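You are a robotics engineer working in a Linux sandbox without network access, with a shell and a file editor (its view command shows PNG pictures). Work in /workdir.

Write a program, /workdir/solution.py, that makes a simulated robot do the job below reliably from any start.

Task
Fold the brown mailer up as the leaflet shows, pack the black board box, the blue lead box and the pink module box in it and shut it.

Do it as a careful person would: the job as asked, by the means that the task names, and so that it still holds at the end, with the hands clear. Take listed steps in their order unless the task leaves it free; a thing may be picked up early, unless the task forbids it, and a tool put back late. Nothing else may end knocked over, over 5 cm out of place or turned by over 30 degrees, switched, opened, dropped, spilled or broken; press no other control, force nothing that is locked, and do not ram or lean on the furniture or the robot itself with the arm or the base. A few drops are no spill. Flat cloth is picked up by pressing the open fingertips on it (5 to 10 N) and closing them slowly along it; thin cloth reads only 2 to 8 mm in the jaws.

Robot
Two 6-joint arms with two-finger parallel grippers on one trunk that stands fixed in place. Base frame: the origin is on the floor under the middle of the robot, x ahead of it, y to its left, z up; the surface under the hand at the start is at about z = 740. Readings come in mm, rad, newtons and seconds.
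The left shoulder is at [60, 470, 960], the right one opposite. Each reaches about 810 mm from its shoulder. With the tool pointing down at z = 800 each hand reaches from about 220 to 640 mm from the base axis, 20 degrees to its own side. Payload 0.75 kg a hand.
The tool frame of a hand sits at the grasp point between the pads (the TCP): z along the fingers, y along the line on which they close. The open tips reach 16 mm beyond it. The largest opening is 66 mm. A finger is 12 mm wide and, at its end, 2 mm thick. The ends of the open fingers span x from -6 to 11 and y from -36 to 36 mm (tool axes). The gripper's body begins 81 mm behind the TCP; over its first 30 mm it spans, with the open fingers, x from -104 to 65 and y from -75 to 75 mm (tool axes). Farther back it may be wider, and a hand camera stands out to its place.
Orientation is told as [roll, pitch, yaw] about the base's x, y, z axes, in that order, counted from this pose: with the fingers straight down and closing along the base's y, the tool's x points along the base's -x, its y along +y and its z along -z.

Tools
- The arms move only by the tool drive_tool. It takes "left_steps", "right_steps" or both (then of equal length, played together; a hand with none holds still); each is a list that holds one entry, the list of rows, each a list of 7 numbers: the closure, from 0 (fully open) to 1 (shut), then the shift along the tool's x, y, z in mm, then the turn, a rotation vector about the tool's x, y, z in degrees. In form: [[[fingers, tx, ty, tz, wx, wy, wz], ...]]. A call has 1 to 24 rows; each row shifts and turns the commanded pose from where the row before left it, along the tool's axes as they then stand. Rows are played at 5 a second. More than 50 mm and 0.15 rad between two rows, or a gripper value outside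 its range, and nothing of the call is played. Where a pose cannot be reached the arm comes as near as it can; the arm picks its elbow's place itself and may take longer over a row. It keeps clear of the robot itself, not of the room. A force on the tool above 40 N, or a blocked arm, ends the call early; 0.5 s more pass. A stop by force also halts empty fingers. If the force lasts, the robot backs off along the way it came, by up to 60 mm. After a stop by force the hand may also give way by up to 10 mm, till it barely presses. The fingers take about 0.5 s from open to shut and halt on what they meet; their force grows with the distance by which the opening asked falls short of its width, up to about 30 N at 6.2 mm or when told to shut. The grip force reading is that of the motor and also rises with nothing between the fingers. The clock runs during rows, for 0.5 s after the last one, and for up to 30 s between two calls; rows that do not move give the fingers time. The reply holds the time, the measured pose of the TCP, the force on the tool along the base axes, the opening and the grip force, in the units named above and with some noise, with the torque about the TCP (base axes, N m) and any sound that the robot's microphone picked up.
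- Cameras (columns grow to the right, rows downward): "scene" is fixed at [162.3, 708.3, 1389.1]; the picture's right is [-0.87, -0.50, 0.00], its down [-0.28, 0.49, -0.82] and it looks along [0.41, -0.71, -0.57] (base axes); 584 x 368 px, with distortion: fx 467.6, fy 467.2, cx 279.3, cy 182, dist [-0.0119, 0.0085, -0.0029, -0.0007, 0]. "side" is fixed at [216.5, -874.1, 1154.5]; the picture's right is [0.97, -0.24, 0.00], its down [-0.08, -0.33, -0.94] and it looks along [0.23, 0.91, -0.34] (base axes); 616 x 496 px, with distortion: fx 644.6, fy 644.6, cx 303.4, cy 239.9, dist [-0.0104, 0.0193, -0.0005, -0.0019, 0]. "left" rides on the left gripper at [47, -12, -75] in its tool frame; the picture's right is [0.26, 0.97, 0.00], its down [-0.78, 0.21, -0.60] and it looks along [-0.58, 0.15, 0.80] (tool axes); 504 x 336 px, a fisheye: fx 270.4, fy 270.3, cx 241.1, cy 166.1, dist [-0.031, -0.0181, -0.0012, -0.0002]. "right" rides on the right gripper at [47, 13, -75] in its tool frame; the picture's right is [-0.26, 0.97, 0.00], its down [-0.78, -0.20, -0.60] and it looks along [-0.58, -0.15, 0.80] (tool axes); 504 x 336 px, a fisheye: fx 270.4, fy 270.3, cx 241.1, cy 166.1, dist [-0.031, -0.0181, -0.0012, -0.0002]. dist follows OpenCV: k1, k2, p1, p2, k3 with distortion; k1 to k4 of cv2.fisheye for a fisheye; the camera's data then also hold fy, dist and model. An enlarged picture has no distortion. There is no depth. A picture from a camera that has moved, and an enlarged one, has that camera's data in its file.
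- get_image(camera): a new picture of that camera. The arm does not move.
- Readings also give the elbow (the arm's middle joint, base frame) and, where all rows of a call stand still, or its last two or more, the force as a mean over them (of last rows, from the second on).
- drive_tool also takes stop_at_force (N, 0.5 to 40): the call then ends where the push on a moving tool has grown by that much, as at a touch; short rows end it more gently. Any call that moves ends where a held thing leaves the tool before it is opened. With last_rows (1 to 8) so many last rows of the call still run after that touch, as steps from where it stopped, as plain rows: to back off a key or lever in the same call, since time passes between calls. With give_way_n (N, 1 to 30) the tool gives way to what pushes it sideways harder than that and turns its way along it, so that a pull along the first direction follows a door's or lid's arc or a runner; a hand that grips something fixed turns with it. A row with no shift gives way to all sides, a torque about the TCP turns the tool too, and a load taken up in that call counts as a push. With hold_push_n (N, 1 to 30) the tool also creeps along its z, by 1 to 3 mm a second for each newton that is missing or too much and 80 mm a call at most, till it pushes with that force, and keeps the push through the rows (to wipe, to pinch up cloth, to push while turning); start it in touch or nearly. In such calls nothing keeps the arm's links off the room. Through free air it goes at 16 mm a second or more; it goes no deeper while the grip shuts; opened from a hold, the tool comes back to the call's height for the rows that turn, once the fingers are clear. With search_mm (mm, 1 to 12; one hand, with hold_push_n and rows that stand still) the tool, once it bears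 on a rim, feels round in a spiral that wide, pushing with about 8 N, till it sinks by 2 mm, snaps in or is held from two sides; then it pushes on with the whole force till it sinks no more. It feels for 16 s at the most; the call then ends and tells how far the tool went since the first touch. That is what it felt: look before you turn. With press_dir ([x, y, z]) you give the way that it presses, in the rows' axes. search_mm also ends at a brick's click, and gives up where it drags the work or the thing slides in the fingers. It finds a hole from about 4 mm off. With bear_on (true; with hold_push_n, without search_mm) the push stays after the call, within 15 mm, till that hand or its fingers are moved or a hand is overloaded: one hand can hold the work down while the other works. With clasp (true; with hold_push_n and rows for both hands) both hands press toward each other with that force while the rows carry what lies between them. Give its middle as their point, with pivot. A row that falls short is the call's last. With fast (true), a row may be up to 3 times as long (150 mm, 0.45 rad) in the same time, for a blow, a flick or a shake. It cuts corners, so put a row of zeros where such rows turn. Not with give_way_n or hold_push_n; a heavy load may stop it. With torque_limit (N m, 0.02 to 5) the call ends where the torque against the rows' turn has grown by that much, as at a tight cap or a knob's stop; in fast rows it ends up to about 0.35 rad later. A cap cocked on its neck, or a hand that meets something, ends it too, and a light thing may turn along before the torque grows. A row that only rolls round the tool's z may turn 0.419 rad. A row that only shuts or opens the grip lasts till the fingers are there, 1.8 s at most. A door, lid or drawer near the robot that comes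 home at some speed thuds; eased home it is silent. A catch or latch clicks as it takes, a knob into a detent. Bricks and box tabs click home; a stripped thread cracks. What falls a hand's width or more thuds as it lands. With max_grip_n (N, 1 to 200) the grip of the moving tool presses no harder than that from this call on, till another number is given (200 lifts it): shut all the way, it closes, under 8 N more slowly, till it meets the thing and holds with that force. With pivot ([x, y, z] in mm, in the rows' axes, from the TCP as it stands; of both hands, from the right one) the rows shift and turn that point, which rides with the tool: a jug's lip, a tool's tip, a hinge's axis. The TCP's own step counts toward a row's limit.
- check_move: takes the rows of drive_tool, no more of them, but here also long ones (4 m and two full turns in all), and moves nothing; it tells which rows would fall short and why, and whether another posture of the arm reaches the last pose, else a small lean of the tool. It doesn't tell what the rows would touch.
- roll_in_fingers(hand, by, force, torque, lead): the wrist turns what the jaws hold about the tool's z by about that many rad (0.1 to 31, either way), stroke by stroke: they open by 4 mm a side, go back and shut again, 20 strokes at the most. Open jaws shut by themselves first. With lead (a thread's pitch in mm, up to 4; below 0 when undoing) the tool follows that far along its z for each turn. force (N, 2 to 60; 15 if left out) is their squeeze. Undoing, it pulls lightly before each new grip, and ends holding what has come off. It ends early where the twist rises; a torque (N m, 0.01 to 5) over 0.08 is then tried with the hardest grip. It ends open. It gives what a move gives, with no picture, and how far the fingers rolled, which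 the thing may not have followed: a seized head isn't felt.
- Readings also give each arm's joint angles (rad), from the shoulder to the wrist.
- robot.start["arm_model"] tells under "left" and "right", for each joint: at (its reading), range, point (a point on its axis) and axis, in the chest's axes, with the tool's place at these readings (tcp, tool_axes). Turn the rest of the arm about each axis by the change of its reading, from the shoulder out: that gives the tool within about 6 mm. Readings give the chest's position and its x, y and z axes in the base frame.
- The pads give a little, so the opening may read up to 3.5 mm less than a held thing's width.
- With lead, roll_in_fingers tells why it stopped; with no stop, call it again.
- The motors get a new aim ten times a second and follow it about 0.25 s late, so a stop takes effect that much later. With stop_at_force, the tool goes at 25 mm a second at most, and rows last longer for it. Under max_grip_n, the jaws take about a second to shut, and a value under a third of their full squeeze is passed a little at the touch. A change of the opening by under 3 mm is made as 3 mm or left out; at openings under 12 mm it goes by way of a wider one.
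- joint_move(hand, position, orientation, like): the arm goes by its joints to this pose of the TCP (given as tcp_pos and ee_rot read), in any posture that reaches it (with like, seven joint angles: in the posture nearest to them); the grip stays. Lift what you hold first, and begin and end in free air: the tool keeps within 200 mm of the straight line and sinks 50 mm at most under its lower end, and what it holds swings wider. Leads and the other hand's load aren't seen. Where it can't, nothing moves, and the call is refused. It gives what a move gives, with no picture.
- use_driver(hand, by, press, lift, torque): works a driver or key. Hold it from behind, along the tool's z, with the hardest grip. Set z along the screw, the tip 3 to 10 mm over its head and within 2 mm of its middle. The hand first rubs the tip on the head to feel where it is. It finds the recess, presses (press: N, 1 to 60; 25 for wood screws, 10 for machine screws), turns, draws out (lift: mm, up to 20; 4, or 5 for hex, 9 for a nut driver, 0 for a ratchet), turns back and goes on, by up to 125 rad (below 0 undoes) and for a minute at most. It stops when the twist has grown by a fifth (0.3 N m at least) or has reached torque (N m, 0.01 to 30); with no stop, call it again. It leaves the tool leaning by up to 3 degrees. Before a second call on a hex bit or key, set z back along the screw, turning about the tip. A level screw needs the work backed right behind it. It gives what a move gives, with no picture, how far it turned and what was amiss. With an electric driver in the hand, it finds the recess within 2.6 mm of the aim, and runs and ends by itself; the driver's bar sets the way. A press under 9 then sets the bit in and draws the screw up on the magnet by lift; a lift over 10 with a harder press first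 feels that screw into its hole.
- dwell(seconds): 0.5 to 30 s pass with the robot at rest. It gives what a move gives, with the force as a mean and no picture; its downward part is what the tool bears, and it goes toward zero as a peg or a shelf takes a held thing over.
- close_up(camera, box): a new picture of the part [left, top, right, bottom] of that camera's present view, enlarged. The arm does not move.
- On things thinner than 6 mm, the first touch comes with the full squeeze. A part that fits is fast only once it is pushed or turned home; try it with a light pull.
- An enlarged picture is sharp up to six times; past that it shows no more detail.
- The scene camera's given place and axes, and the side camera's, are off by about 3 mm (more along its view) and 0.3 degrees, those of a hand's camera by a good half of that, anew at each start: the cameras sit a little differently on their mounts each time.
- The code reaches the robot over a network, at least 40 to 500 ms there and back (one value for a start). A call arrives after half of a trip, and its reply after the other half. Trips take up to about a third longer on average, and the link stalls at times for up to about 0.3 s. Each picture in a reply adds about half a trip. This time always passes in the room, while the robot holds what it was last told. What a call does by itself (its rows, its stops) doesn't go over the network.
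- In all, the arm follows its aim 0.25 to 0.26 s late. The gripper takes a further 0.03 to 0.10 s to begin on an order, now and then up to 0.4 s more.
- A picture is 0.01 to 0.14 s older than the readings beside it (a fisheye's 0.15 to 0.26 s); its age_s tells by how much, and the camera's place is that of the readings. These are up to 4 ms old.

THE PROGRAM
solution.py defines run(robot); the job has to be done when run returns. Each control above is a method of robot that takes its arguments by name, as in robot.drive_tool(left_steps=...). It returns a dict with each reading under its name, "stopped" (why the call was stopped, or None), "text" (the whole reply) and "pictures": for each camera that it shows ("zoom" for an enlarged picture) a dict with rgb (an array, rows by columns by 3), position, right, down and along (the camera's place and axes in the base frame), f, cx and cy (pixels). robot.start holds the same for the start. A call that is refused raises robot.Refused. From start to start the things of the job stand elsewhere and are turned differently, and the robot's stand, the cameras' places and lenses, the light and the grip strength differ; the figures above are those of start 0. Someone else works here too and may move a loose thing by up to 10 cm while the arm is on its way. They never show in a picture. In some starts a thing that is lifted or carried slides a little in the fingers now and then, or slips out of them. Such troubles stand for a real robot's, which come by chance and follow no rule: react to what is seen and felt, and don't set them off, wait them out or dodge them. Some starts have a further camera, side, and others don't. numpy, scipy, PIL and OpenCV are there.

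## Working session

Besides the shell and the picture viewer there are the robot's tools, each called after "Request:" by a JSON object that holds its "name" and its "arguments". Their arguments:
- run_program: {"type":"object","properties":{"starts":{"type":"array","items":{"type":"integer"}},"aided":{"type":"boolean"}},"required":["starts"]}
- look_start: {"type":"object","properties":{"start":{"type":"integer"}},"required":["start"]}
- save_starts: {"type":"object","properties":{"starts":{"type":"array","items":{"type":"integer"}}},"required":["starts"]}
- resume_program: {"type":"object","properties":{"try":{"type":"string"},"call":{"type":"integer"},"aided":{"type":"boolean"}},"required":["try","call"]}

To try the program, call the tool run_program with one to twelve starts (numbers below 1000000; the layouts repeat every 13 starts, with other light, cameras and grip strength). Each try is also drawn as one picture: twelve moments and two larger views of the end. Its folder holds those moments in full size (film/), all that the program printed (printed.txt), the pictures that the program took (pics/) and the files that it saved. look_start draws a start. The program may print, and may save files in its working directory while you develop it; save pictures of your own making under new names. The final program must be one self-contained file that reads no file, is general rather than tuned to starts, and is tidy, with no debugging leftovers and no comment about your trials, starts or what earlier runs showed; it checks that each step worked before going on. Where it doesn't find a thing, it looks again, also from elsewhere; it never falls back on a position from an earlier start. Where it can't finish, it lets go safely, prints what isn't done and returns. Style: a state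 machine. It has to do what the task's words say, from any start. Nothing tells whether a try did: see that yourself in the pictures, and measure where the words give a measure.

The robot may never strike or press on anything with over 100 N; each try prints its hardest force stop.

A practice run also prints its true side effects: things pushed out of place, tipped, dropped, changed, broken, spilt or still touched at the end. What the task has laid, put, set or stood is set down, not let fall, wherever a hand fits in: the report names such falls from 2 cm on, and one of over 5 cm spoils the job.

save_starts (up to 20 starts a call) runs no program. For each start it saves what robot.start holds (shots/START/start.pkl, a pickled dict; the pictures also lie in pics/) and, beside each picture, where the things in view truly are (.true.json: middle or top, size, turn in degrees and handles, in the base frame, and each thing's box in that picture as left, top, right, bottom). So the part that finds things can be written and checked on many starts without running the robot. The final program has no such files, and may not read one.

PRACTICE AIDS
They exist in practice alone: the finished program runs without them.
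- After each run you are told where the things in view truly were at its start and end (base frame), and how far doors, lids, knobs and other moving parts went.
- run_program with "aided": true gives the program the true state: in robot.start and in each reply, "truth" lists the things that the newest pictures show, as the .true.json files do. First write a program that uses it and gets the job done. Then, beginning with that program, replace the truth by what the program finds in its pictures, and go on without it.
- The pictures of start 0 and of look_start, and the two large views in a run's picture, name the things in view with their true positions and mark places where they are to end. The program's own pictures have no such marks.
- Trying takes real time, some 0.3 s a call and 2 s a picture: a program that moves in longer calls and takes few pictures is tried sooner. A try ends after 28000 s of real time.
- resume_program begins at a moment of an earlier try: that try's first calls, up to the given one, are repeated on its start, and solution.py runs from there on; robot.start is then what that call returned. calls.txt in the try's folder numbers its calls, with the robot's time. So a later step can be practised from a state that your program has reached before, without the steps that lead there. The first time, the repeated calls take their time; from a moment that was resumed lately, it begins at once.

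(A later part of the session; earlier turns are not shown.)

```bash
cd /workdir; wc -l parts/*.py; ls runs | tail -8; cat parts/50_walls.py
```

```text
  257 parts/10_geometry.py
  226 parts/20_vision.py
  103 parts/22_track.py
  110 parts/25_items.py
  242 parts/30_motion.py
  297 parts/40_job.py
  263 parts/50_walls.py
  290 parts/60_pack.py
  245 parts/70_states.py
 2033 total
064_start13
064_start15
064_start16
064_start19
065_start12
066_start15
067_start12
068_start15


class Folding(Workplace):
    """The steps that make a tray of the blank."""

    def by_wing(self, back, wing, lid=0.0, tipped=0.0, reach=116, **more):
        """The right hand's goal while it holds its wing, with the back wall at this angle and
        the floor tipped up about the front crease."""
        goal = self.on("right", "wing", (182, reach, CARD / 2),
                       {"back": back, "lid": lid, "wing": wing}, (0, 90, 0, 180), ride=True, **more)
        rot = turn(self.mailer.axes[:, 1], -tipped)
        crease = self.mailer.to_base([-WALL_U, 0, CARD / 2])
        goal.point, goal.axes = crease + rot @ (goal.point - crease), rot @ goal.axes
        return goal

    def raise_wing(self):
        """Bend up the right wing, which serves as a handle for the walls."""
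        self.hold("left", 172, 35, (0, 35, 6))
        level = self.meet_edge("right", 178, 141, 4.5)

        def edge(a, push):
            return self.on("right", "wing", (178, 141, level * cosd(a)), {"wing": a},
                           (0, 8), (0, -push, 0), finger=JAW)

        self.move({"right": [edge(a, 4) for a in [*LIFT_STEPS, *range(40, 81, 4)]]})
        self.wait(6)
        self.mailer.angles["right wing"] = 38
        self.move({"right": [*(edge(a, 0) for a in range(72, 30, -8)),
                             self.at("right", 170, 175, 70, (0, 20))],
                   **self.brace("right", (0, 0, 0))})
        self.let_go("left")

    def take_wing(self):
        back, wing = self.angle("right", "back"), self.angle("right", "wing")
        lid = self.angle("right", "lid") if back > 15 else 0
        u, v, z, lean = (np.interp(back, [0, 80], ends)
                         for ends in ((150, 60), (180, 240), (110, 170), (35, 50)))
        self.move({"right": [self.at("right", u, v, z, (0, lean, 0, 90), grip=0.68),
                             self.by_wing(back, wing, lid, reach=152 + back / 4)]}, settle=True)
        self.move({"right": [self.by_wing(back, wing, lid, pace=8), Goal(grip=1.0, rows=4)]})
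        say(self,'right','wing')
        if self.body.gap("right") < 0.8:
            raise Trouble("the wing is not in the fingers")

    def start_front_crease(self):
        """Pin the front wall and tip up the rest, so that the wall's edge stays off the table."""
        def tipping(angles):
            return {"right": [self.by_wing(0, 40 - 0.4 * a, tipped=a) for a in angles]}

        self.move(tipping(range(4, 53, 4)))
        self.wait(8)
        self.move(tipping(range(48, 19, -4)))
        self.let_go("left")
        self.move(tipping(range(16, -1, -4)))
        self.mailer.angles["front"] = 22

    def fold_back_wall(self):
        self.hold("left", 0, 185, (0, 28, 0), look=False)
        self.move({"right": [self.by_wing(b, np.interp(b, [0, 100, 160], [40, 0, -35]))
                             for b in np.arange(self.angle("right", "back") + 4, 149, 4)]})

        def ridge(b, off=0, **more):
            return self.on("left", "lid", (LID_U + 7, 30, -off), {"back": b, "lid": 6},
                           (0, 20, -8), **more)

        self.let_go("left", height=90)
        self.move({"left": [ridge(138, shift=50 * UP), ridge(138, 8)]}, settle=True)
        self.move({"left": [ridge(b, push=(0, 0, (b - 136) * 0.6)) for b in range(138, 155, 2)],
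                   "right": [self.by_wing(b, -35) for b in range(148, 161, 2)]})
        self.move({"right": [self.by_wing(160, -35, lid) for lid in range(-2, -15, -3)]})
        self.wait(WALL_TIME); say(self,'left','ridge'); see(self,'ridge',size=400)
        self.move({"left": [ridge(140, push=(0, 0, 0), rows=4), ridge(140, shift=50 * UP)],
                   "right": [self.by_wing(146, -30, rows=4)]})
        self.hold("left", 0, 185, (0, 28, 0), look=False)
        self.move({"right": [*(self.by_wing(b, np.interp(b, [88, 160], [-7, -35]))
                               for b in range(138, 87, -5)),
                             Goal(grip=0.3, rows=3), self.by_wing(90, -7, reach=180)]})
        self.mailer.angles.update({"back": 90, "lid": 1, "right wing": -5,
                                   "left back ear": -39, "right back ear": -39})
        self.move({"right": [self.at("right", 60, 240, 170, (0, 50, 0, 90)),
                             self.at("right", -40, 220, 150, (0, 10))]})
        self.let_go("left")

    def fold_front_wall(self):
        def edge(a, effort=1.0, off=0, **more):
            grip, slope = np.interp(a, [90, 116], [0, 0.4]), max(0, 68 - a)
            pose = (66, np.interp(a, [60, 150], [20, 24]), -10)
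            aside = np.interp(a, [50, 110], [0, 1])
            push = (np.interp(a, [20, 100, 150], [3.5, 3, 1.5]), -2.5 * aside,
                    np.interp(a, [20, 60, 160], [2, 2.5, 4]))
            point = (-LID_U + 11 * cosd(slope) - off, -25 - 8 * aside, -11 * sind(slope))
            return self.on("right", "front", point, {"front": a}, pose, effort * np.array(push),
                           finger=JAW * (1 - grip), grip=grip, **more)

        start = self.mailer.angles["front"]
        self.hold("left", 27, 120, (0, 36, 9), back=17)
        self.move({"right": [edge(start, 0, 14, shift=60 * UP), edge(start, 0, 14)]}, settle=True)
        self.move({"right": [edge(start, rows=6)], **self.brace("right", (3, 0, 0), 6)})
        say(self,'left'); see(self,'met',save=False)
        self.move({"right": [edge(a) for a in np.arange(start + 3, 121, 4)]})
        angle = 120
        for effort in (7, 11, 15, 18, 21, 23):
            slant = min(angle + 25, 176)
            push = effort * np.array([sind(slant) / 2, 0.12, cosd(slant) / 1.35])
            goal = edge(angle + 4, rows=4)
            goal.force = self.mailer.axes @ push
            self.move({"right": [goal], **self.brace("right", push * [1, -1, 0], 4, HOLD - 2)})
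            u, _, z = self.place_of("right", 0.6 * JAW)
            angle = np.clip(np.degrees(np.arctan2(z - 3, -u - WALL_U)), 120, 150)
            say(self,'right',f'{effort} {angle:.0f}',JAW*.6); say(self,'left'); see(self,'top',save=False)
        self.wait(WALL_TIME); say(self,'right','top',JAW*.6); see(self,'top',size=300)
        self.mailer.angles.update({"front": 92, "left front ear": -30, "right front ear": -30})
        self.move({"right": [*(edge(a, 0) for a in range(150, 69, -10)),
                             self.at("right", -90, -20, 85, (66, 10), finger=JAW),
                             self.at("right", -70, 210, 130, (0, 10))],
                   **self.brace("right", (0, 0, 0))})
        self.move({"left": [Goal(force=np.zeros(3), rows=2), self.at("left", 20, 125, 25, pace=6),
                            self.at("left", 0, 200, 60), self.at("left", -60, 210, 130, (0, 20))]})

    def fold_ear(self, hand, wall):
        """Sweep an ear round with the shut fingertips, low down so that the wall stays."""
        name, ahead = wall + " ear", wall == "back"
        start = self.mailer.angles[sided(hand, name)]

        def face(a, reach=43, off=0, **more):
            point = ((WALL_U + 15) * (1 if ahead else -1), EAR_V + reach,
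                     np.interp(a, [0, 60, 100], [-9, -6, -3]) - off)
            pitches = [0, 10, 12, 16] if ahead else [4, 4, -6, -15]
            pose = (0, np.interp(a, [70, 140], [50, 50 if ahead else 40]),
                    np.interp(a, [0, 40, 140, 170], pitches), -70)
            goal = self.on(hand, name, point, {name: a}, pose, **more)
            goal.point[2] = TABLE + np.interp(a, [0, 90, 140], [20, 20, 13])
            return goal

        if start > 20:
            before = self.at(hand, 10 if ahead else -10, 195, 50, (0, 50, 8, -70))
        else:
            before = face(start, 95, 13, shift=30 * UP) if ahead else face(start, 43, 13, shift=70 * UP)
        self.move({hand: [before, face(start, 43, 13)]}, settle=True)
        self.move({hand: [face(a, push=(0, 0, np.interp(a - start, [0, 18, 170], [0.3, 1.1, 1.4])))
                          for a in np.linspace(start, 146, 27)]})
        self.wait(SETTING_TIME)
        self.mailer.angles[sided(hand, name)] = 88
        self.move({hand: [*(face(a, push=(0, 0, 0)) for a in range(140, 69, -10)),
                          self.at(hand, 10 if ahead else -10, 195, 60)]})

    def on_flap(self, hand, outer, bow, reach, off, pose=None, push=None, u=0, **more):
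        """A goal outside a side flap's inner panel; bow is the fold of its two upper creases."""
        return self.on(hand, "inner", (u, INNER_V + reach, -off),
                       {"outer": outer, "rim": bow / 2, "inner": bow / 2}, pose, push, **more)

    def start_flap(self, hand):
        """Lift a side flap by its edge till that edge stays off the table."""
        level = self.meet_edge(hand, 0, EDGE_V, 4)

        def edge(a, push):
            return self.on_flap(hand, 0, a, EDGE_V - INNER_V, -level * cosd(a), (0, 8),
                                push * np.array([0, -cosd(min(a, 15)), sind(min(a, 15))]), finger=JAW)

        self.move({hand: [edge(a, 4) for a in LIFT_STEPS]})
        self.wait(10)
        self.mailer.angles.update({hand + " rim": 10, hand + " inner": 10})
        self.move({hand: [*(edge(a, 0) for a in range(34, 15, -6)),
                          self.at(hand, 0, 245, 40, finger=JAW)],
                   **self.brace(hand, (0, 0, 0))})

    def raise_side_wall(self, hand):
        """Get one open finger under the flap's edge and carry the wall up against the ears."""
        outer, bow = self.angle(hand, "outer"), self.angle(hand, "rim", "inner")

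        def under(outer, bow, push=0.0, off=0, **more):
            slope = max(0, 55 - outer - bow)
            goal = self.on_flap(hand, outer, bow, 57 - 14 * cosd(slope) + off, 14 * sind(slope),
                                (0, np.interp(outer, [30, 80], [38, 46]), 4), (0, 0, push),
                                finger=JAW, grip=0.0, **more)
            goal.point[2] = max(goal.point[2], TABLE + 4)
            return goal

        self.move({hand: [under(outer, bow, off=22)]}, settle=True)
        self.move({hand: [under(outer, bow, 0.8, pace=5)], **self.brace(hand, (0, -0.8, 0))})
        self.move({hand: [under(a, bow + min(a - outer, 12), 1.2)
                          for a in np.arange(outer + 2, 91, 3)]})
        see(self,'up',at=(0,SIGN[hand]*100,60),size=300)
        self.bend_rim(hand, bow + 6)

    def bend_rim(self, hand, inner):
        """Push just above the two upper creases, where the lever favours the lower one; that
        one has to be creased well, or the inner panel will not hang low enough to lock."""
        def face(rim, push, reach=11, outer=90, **more):
            return self.on(hand, "inner", (0, INNER_V + reach, 0),
                           {"outer": outer, "rim": rim, "inner": inner}, (0, 46, 8), (0, 0, push),
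                           finger=JAW, grip=0.0, **more)

        self.move({hand: [face(0, 0.8, pace=5)]}, settle=True)
        say(self,hand,'near',JAW); see(self,'near',at=(0,SIGN[hand]*100,60),size=300)
        self.move({hand: [face(5, 5, rows=5), *(face(rim, 6) for rim in range(10, 76, 5))],
                   **self.brace(hand, (0, -4, 0), 5)})
        say(self,hand,'bent',JAW); see(self,'bent',at=(0,SIGN[hand]*100,60),size=300)
        self.wait(SETTING_TIME)
        self.mailer.angles.update({hand + " outer": 52, hand + " rim": 48, hand + " inner": 18})
        self.move({hand: [face(55, 0, rows=4), *(face(45, 0, 20, outer) for outer in range(85, 34, -10)),
                          self.at(hand, -20, 220, 140, (0, 20))],
                   **self.brace(hand, (0, 0, 0))})

    def astride(self, hand, z, grip, lean, off=0, **more):
        """A goal with one finger on each side of a standing side wall."""
        return self.at(hand, -10, WALL_V + 2.5 + off, z, (0, lean, 9, 184),
                       finger=-max(JAW * (1 - grip), 6), grip=grip, **more)

    def roll_side_wall(self, hand):
        """Press the inner panel over and down with one finger; the other ends outside the wall."""
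        outer, bow = self.angle(hand, "outer"), self.angle(hand, "rim", "inner")

        def face(outer, bow, push=0.0, off=0, **more):
            return self.on_flap(hand, outer, bow, 42, 2 + off,
                                (0, np.interp(bow, [60, 110], [22, 12]), 9, 190), (0, 0, push),
                                -10, finger=JAW, grip=0.0, **more)

        self.move({hand: [self.at(hand, -50, 220, 140, (0, 15, 10, 190), grip=0.0)]})
        if bow > 95:
            self.move({hand: [self.astride(hand, z, 0.0, 25, off=50) for z in (90, 37)]}, settle=True)
            self.move({hand: [self.astride(hand, 46, 0.0, 25, push=(0, -1.5, 0), pace=5)]})
        else:
            self.move({hand: [face(outer, bow, off=18, shift=max(0, outer + bow - 120) * UP),
                              face(outer, bow, off=18)]}, settle=True)
            last = max(bow, 100)
            self.move({hand: [*(face(a, min(last, bow + 0.3 * (a - outer)), 1)
                                for a in np.linspace(outer, 91, 12)),
                              *(face(91, b, 2) for b in np.linspace(min(last, bow + 18), last, 10))]})
        self.move({hand: [self.astride(hand, z, grip, lean, push=(0, 0, -2), rows=2) for z, grip, lean in
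                          ((42, 0.1, 11), (36, 0.2, 9), (28, 0.22, 7), (22, 0.25, 5), (18, 0.3, 3))]})
        self.wait(SETTING_TIME)
        see(self,'down',cam='scene',save=False)

    def lock_side_wall(self, hand):
        """Pinch the inner panel against the outer wall and draw it down till its tabs click."""
        clicks = self.body.clicks
        for squeeze in (8, 13, 16, 16):
            self.move({hand: [self.astride(hand, 23, grip, 0, push=(0, 0, 0))
                              for grip in np.linspace(0.36, 1, 10)]}, max_grip_n=200)
            say(self,hand,'pinch'); see(self,'pinch',cam='scene',save=False)
            if not 5 < self.body.gap(hand) < 14:
                raise Trouble("the side wall does not fold flat")
            self.move({hand: [Goal(rows=3), self.astride(hand, 10, 1, 0, push=(0, 0, -3 - squeeze), rows=12),
                              Goal(rows=3)]}, max_grip_n=squeeze)
            say(self,hand,'slid'); see(self,'slid',save=False,cam='scene')
            self.move({hand: [Goal(force=np.zeros(3), rows=2), Goal(grip=0.6, rows=3),
                              self.astride(hand, 23, 0.6, 0, pace=8)]}, max_grip_n=200)
            if self.body.clicks >= clicks + 2:
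                break
        self.mailer.angles.update({hand + " outer": 90, hand + " rim": 90, hand + " inner": 90})
        self.move({hand: [Goal(shift=60 * UP, pace=15), self.gate(hand)]})

    def seat_side_wall(self, hand):
        """Press on the rim with the flank of the fingers, so that the tabs go right home."""
        def over(z, **more):
            return self.at(hand, -5, 86, z, (0, 50, 4, -70), grip=1.0, **more)

        self.move({hand: [self.at(hand, -40, 190, 120, (0, 30, 0, -30)), over(84)]}, settle=True)
        self.move({hand: [over(66, pace=5), over(61, push=(0, 0, -9), rows=5), Goal(rows=3)]})
        say(self,hand,'seat')
        self.move({hand: [over(66, push=(0, 0, 0), rows=3), over(88, pace=10),
                          self.at(hand, -60, 210, 130, (0, 20))]})
```

```bash
cd /workdir; cat parts/40_job.py
```

```text
# ---------------------------------------------------------------- the job

HOLD = 19.0         # N asked of a hand that pins the mailer
LIGHT_HOLD = 14.0
SETTING_TIME = 15   # s for which a crease is kept overbent, so that it springs back less
WALL_TIME = 45      # the same for the front and the back wall
MIDDLE_U = 4.0      # the middle of the room that the tuck flap leaves
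GRIP_OFFSET = 6.0   # a box is held this far off its middle, to keep the hand from the lid
OVERVIEW = ((-30, 260, 250), (-160, 160, 280))      # places of a hand's camera, from the mailer
FLAP_VIEWS = {"target": (0, 150, 30), "eyes": ((-40, 330, 230), (-150, 200, 230))}
LID_VIEWS = {"target": (30, 0, 110), "eyes": ((-40, 250, 320), (-130, 170, 330))}
BACK_WALL_PLACE, BOX_PLACE = (330, -20), (398, -20)     # where the arms reach the work best
PACKING = {"black": -40, "blue": 42, "pink": 1.5}       # the order, and the places across the floor
TABLE_VIEWS = [((260, 300, 1060), (440, 340, TABLE)), ((360, 260, 1060), (600, 240, TABLE)),
               ((290, 400, 1040), (360, 420, TABLE)), ((330, 170, 1070), (420, 40, TABLE)),
               ((420, 380, 1040), (600, 380, TABLE)), ((420, 170, 1090), (620, 60, TABLE))]
TABLE_MAP = table_grid(10)
WORK_AREA = {"right": -365, "left": 275}     # the hands sweep low between these y
LIFT_STEPS = np.r_[6.5:20:0.75, 20:40:1.25]


class Workplace:
    """What is known of the things on the table, and the moves and looks that all steps share."""

    def __init__(self, robot):
        self.body = Body(robot)
        self.arms, self.move = self.body.arms, self.body.move
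        self.eyes = Eyes(robot, self.body)
        self.mailer, self.items, self.held = None, dict.fromkeys(SIZES), None
        self.bare = np.zeros(TABLE_MAP.shape[:2], bool)

    def angle(self, hand, *creases):
        return sum(self.mailer.angles[sided(hand, name)] for name in creases)

    def at(self, hand, u, v, z, pose=None, push=None, finger=0.0, **more):
        """A goal in the mailer's frame, told for the left hand and mirrored for the right."""
        s, m = SIGN[hand], self.mailer
        if pose is not None:
            more["axes"] = m.axes @ attitude(hand, *pose)
        if push is not None:
            more["force"] = m.axes @ (np.array(push, float) * [1, s, 1])
        return Goal(m.to_base([u, s * v, z]), finger=s * finger, **more)

    def on(self, hand, panel, point, angles, pose=None, push=None, ride=False, **more):
        """A goal at a point of a panel, told in the flat blank, for the creases at these angles.
        The push turns with the panel; the pose does so with ride."""
        s = SIGN[hand]
        folded = self.mailer.supposing({sided(hand, name): a for name, a in angles.items()})
        rot, shift = folded.frames()[sided(hand, panel)]
        goal = self.at(hand, 0, 0, 0, pose, **more)
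        goal.point = rot @ (np.array(point, float) * [1, s, 1]) + shift
        if ride:
            goal.axes = rot @ attitude(hand, *pose)
        if push is not None:
            goal.force = rot @ (np.array(push, float) * [1, s, 1])
        return goal

    def place_of(self, hand, finger=0.0):
        """Where the fingertips are, in the terms of at()."""
        tip, axes = self.arms[hand].pose()
        return self.mailer.to_local(tip + SIGN[hand] * finger * axes[:, 1]) * [1, SIGN[hand], 1]

    def pin(self, hand, above, near, onto, down, look=True):
        """Pin the mailer to the table, making sure on the way that it lies where it did."""
        self.move({hand: above})
        if look:
            self.glance()
        self.move({hand: near}, settle=True)
        self.move({hand: [onto, Goal(force=-down * UP, rows=2)]})
        if look:
            self.glance()

    def hold(self, hand, u, v, pose, back=0, down=HOLD, look=True):
        """Pin a flat panel with the shut fingertips."""
        self.pin(hand, [self.at(hand, u - back, v, 75, pose, grip=1.0)],
                 [self.at(hand, u - back, v, 20), self.at(hand, u, v, 16)],
                 self.at(hand, u, v, 4, pace=6), down, look)

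    def hold_rim(self, hand, down=LIGHT_HOLD):
        """Pin a side wall with one fingertip on its top and the other outside it."""
        def at(v, z, **more):
            return self.at(hand, 10, v, z, (0, 55, 0), finger=-6.5, grip=0.8, **more)

        self.pin(hand, [at(140, 100)], [at(112, 66), at(99.5, 66, pace=4)], at(99.5, 60, pace=3), down)

    def let_go(self, *hands, height=70):
        self.move({hand: [Goal(force=np.zeros(3), rows=2), Goal(shift=8 * UP, pace=4),
                          Goal(shift=(height - 8) * UP)] for hand in hands})

    def reach_in(self, hand, u, v, pose, back=10, down=HOLD):
        """Pin the floor between the standing walls."""
        self.move({hand: [self.gate(hand, grip=1.0), self.at(hand, u - back - 10, v + 20, 125, pose)]})
        self.hold(hand, u, v, pose, back, down)

    def reach_out(self, hand):
        v = self.place_of(hand)[1]
        self.move({hand: [Goal(force=np.zeros(3), rows=2), Goal(shift=10 * UP, pace=5),
                          self.at(hand, -5, v, 30), self.at(hand, -20, v + 10, 125),
                          self.at(hand, -60, 210, 140), self.at(hand, -60, 210, 140, (0, 10, 0, 60))]})

    def withdraw(self, hand):
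        """Take a hand back from whatever it touches. It keeps a box that it holds."""
        arm, gap = self.arms[hand], self.body.gap(hand)
        carrying = self.held is not None and self.held.hand == hand
        grip = None if carrying or gap < 1 else max(0.0, 1 - (gap + 14) / 66)
        self.move({hand: [Goal(force=np.zeros(3), rows=3), Goal(grip=grip, rows=3)]},
                  **({} if carrying else {"max_grip_n": 200}))
        tip, axes = arm.pose(arm.aim)
        if not carrying and self.mailer and np.linalg.norm(tip - self.mailer.origin) < 320:
            with suppress(Trouble):
                self.move({hand: [Goal(shift=8 * UP, pace=4), Goal(shift=-60 * axes[:, 2], pace=15)]})
        self.move({hand: [Goal(shift=max(0, TABLE + 130 - arm.pose()[0][2]) * UP, pace=20)]})
        if self.mailer and self.mailer.angles["back"] > 30:
            self.move({hand: [self.aside(hand)]})

    def aside(self, hand):
        """A place beside the box from which the way to all others is free."""
        return self.at(hand, -50, 230, 130)

    def gate(self, hand, **more):
        """The place from which a hand goes into the box, with its slim side to the lid."""
        return self.at(hand, -60, 210, 130, (0, 15, 10, 190), **more)

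    def wait(self, seconds):
        for left in range(seconds, 0, -30):
            self.body.robot.dwell(seconds=min(left, 30))

    def brace(self, hand, push, rows=4, down=HOLD):
        """The goal for the holding hand that answers this push of the working hand."""
        force = self.mailer.axes @ (np.array(push, float) * [1, SIGN[hand], 1])
        return {OTHER[hand]: [Goal(force=-down * UP - force, rows=rows)]}

    def meet_edge(self, hand, u, v, push):
        """Push the outer finger along the table against the edge of a flat flap, firmly enough
        to lift that edge by friction. Gives the height at which the fingertip reads there."""
        def at(v, z, **more):
            return self.at(hand, u, v, z, finger=JAW, **more)

        self.move({hand: [at(v + 10, 70, pose=(0, 8), grip=0.0), at(v + 10, 13)]}, settle=True)
        self.move({hand: [at(v + 10, -3, pace=5, push=(0, 0, -2)), Goal(rows=2)]})
        level = self.place_of(hand, JAW)[2]
        self.move({hand: [at(v, level - 1, push=(0, -push, -2.5), rows=7), Goal(rows=3)],
                   **self.brace(hand, (0, -0.85 * push, 0), rows=8)})
        say(self,hand,f'met {level:.1f}',JAW)
        felt = np.clip(self.place_of(hand, JAW)[1] - v - 3, -8, 1)
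        self.mailer = self.mailer.changed(PLACE, SIGN[hand] * felt * self.mailer.axes[:2, 1])
        self.move({hand: [at(v, level - 1, rows=3),
                          *(at(v, level + rise, push=(0, -push, 0), rows=6) for rise in (1, 3, 5))]})
        return level

    # ------------------------------------------------------------ looking

    def viewpoint(self, hand, eye, target):
        """The goal that puts a hand's camera at eye, with the target just off the fingertips."""
        x, y, z = np.subtract(target, eye)
        lean = np.degrees(np.arctan2(-SIGN[hand] * y, -z))
        axes = attitude(hand, 0, lean, np.degrees(np.arctan2(x, np.hypot(y, z))) - 19)
        return Goal(eye + axes @ [-47, 0, 91], axes, grip=0.0, force=np.zeros(3))

    def look_at_mailer(self, hands=HANDS, target=(20, 0, 30), eyes=OVERVIEW):
        """Pictures from these hands, each from several places, and from the fixed cameras."""
        origin = np.clip(self.mailer.origin, [340, -70, TABLE], [420, 30, TABLE])
        views = []
        for eye in eyes:
            self.move({hand: [self.viewpoint(hand, origin + np.multiply(eye, [1, SIGN[hand], 1]),
                                             self.mailer.to_base(np.multiply(target, [1, SIGN[hand], 1]))),
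                              Goal(rows=2)] for hand in hands})
            views += self.eyes.look(*hands)
        return views + self.eyes.look(*self.eyes.fixed, middle=self.mailer.to_base([30, 0, 60]))

    def inspect(self, creases=(), hands=HANDS, **aim):
        """Measure where the mailer lies and how far these creases are folded."""
        views = self.look_at_mailer(hands, **aim)
        before(self,views,creases)
        self.mailer = track(views, self.mailer, creases)
        after(self,creases)

    def glance(self):
        """Make sure, without moving a hand, that the mailer lies where it was last seen."""
        views = self.eyes.look(*HANDS, *self.eyes.fixed, middle=self.mailer.to_base([30, 0, 60]))
        note(self,'GLANCE',views=views)
        if has_moved(views, self.mailer):
            raise Trouble("the mailer has been moved")

    def survey(self):
        """Find the blank, and learn from it where the hands and cameras truly are."""
        first = [self.eyes.shoot(name) for name in self.eyes.nudges]
        self.eyes.learn_colours(first)
        blank, _ = find_blank(first)
        x, y = np.clip([blank.x, blank.y], [330, -70], [380, 30])
        views = []
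        for dx, dy, z, *pose in ((-30, 150, 160, 30, 30, -15), (0, 140, 120, 0, 20, 0),
                                 (-40, 150, 170, -25, 0, -8), (20, 150, 110, -55, 0, 15),
                                 (50, 190, 140, -85, 0, 0), (-50, 175, 165, -72, 0, 5),
                                 (-40, 170, 190, 0, 35, 0)):
            self.move({hand: [Goal(np.array([x + dx, y + s * dy, TABLE + z]),
                                   attitude(hand, *pose), grip=0.0), Goal(rows=2)]
                       for hand, s in SIGN.items()})
            views += [self.eyes.shoot(hand) for hand in HANDS]
        views += [self.eyes.shoot(name, blank.to_base([70, 0, 0])) for name in self.eyes.fixed]
        self.eyes.learn_colours(views)
        blank, score = find_blank(views)
        mailer, agree = self.eyes.calibrate(views, blank)
        if score < 0.55 or agree < 800:
            raise Trouble("the flat mailer is not to be seen")
        if any(has_moved(list(map(self.eyes.placed, part)), mailer) for part in (first, views[-4:])):
            raise Trouble("the mailer has been moved")
        self.mailer = mailer
        note(self, 'survey', score, agree, [np.degrees(a.offsets) for a in self.arms.values()], views=views)

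    def lost(self):
        return [name for name, item in self.items.items() if not item]

    def is_inside(self, item, margin=0):
        return (np.abs(self.mailer.to_local(item.centre)[:2]) - [WALL_U, WALL_V] < margin).all()

    def look_into_tray(self, hand):
        """Look for the lost boxes from over the folded mailer's floor."""
        self.move({hand: [self.gate(hand, grip=0.0)]})
        for v in (45, 15):
            self.move({hand: [self.at(hand, -6, v, 110, (0, 0, 16, 180)), Goal(rows=2)]})
            views = self.eyes.look(hand); note(self,'inbox',self.lost(),views=views)
            self.items.update({name: find_in_tray(views, self.mailer, name) for name in self.lost()})
        self.move({hand: [self.gate(hand)]})

    def find_items(self):
        """Look from one place after another till the lost boxes are found."""
        for hand in HANDS:
            if self.lost() and min(self.angle(side, "outer") for side in HANDS) > 80:
                self.look_into_tray(hand)
        for eye, target in TABLE_VIEWS:
            if not self.lost():
                return
            self.move({hand: [self.viewpoint(hand, np.multiply(eye, [1, s, 1]),
                                             np.multiply(target, [1, s, 1])), Goal(rows=2)]
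                       for hand, s in SIGN.items()})
            views = self.eyes.look(*HANDS, *self.eyes.fixed)
            note(self,'table',views=views)
            for cam in views:
                self.bare = self.bare | is_table(sample(cam["colours"], project(cam, TABLE_MAP)))
            self.items.update({name: find_item(views, name) for name in self.lost()})
        if self.lost():
            raise Trouble(f"the {self.lost()[0]} box is not to be seen")

    # ------------------------------------------------------------ sliding

    def press_points(self, start, end):
        """Two places of the mailer, far apart, that the hands reach all along a slide: on the
        top of a side wall that stands, else on flat card."""
        rims = {hand: (10, s * 99.5) for hand, s in SIGN.items() if self.angle(hand, "outer") > 80}
        spots = [(0, s * v) for v in (195, 145) for hand, s in SIGN.items() if hand not in rims]
        if max(start.angles.values()) < 10:
            spots += [(u, s * v) for u, v in ((-80, 70), (85, 70), (170, 60), (240, 45))
                      for s in (1, -1)]

        def fits(hand, spot):
            tips = [mailer.to_base([*spot, CARD]) for mailer in (start, end)]
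            return all(tip[0] > 250 and self.arms[hand].spare_reach(
                tip + 70 * UP, attitude(hand, 0, 20)) > 5 for tip in tips)

        def width(pair):
            return min((m.axes[:2, :2] @ np.subtract(*pair))[1] for m in (start, end))

        lefts, rights = ([rims[hand]] if hand in rims else [spot for spot in spots if fits(hand, spot)]
                         for hand in HANDS)
        pairs = [(a, b) for a in lefts for b in rights]
        if not pairs or max(map(width, pairs)) < 130:
            raise Trouble("the mailer lies out of reach")
        return dict(zip(HANDS, max(pairs, key=width)))

    def slide(self, x, y, heading):
        """Draw the mailer toward a place with a fingertip of each hand, by 40 degrees at most."""
        start = self.mailer
        way = np.array([x - start.x, y - start.y, wrap(heading - start.heading)])
        way[2] = np.clip(way[2], -40, 40)
        stages = [start.changed(PLACE, part * way) for part in np.linspace(0, 1, 7)]

        def over(hand, spot, z, **more):
            return Goal(start.to_base([*spot, z]), attitude(hand, 0, 20), grip=1.0, **more)

        def drawing(arm):
            tips = [mailer.to_base(start.to_local(arm.pose(arm.aim)[0])) for mailer in stages]
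            return [Goal(tip, force=1.7 * unit(tip - before) - 6 * UP, pace=10)
                    for before, tip in zip(tips, tips[1:])]

        for hand, spot in self.press_points(start, stages[-1]).items():
            if self.angle(hand, "outer") > 80:
                self.hold_rim(hand, 6)
            else:
                self.pin(hand, [over(hand, spot, 70)], [over(hand, spot, 14)],
                         over(hand, spot, 1, pace=5), 6, look=hand == "left")
        self.move({hand: drawing(arm) for hand, arm in self.arms.items()})
        for h in HANDS: say(self,h,'drew')
        self.mailer = stages[-1]
        self.let_go(*HANDS)
```

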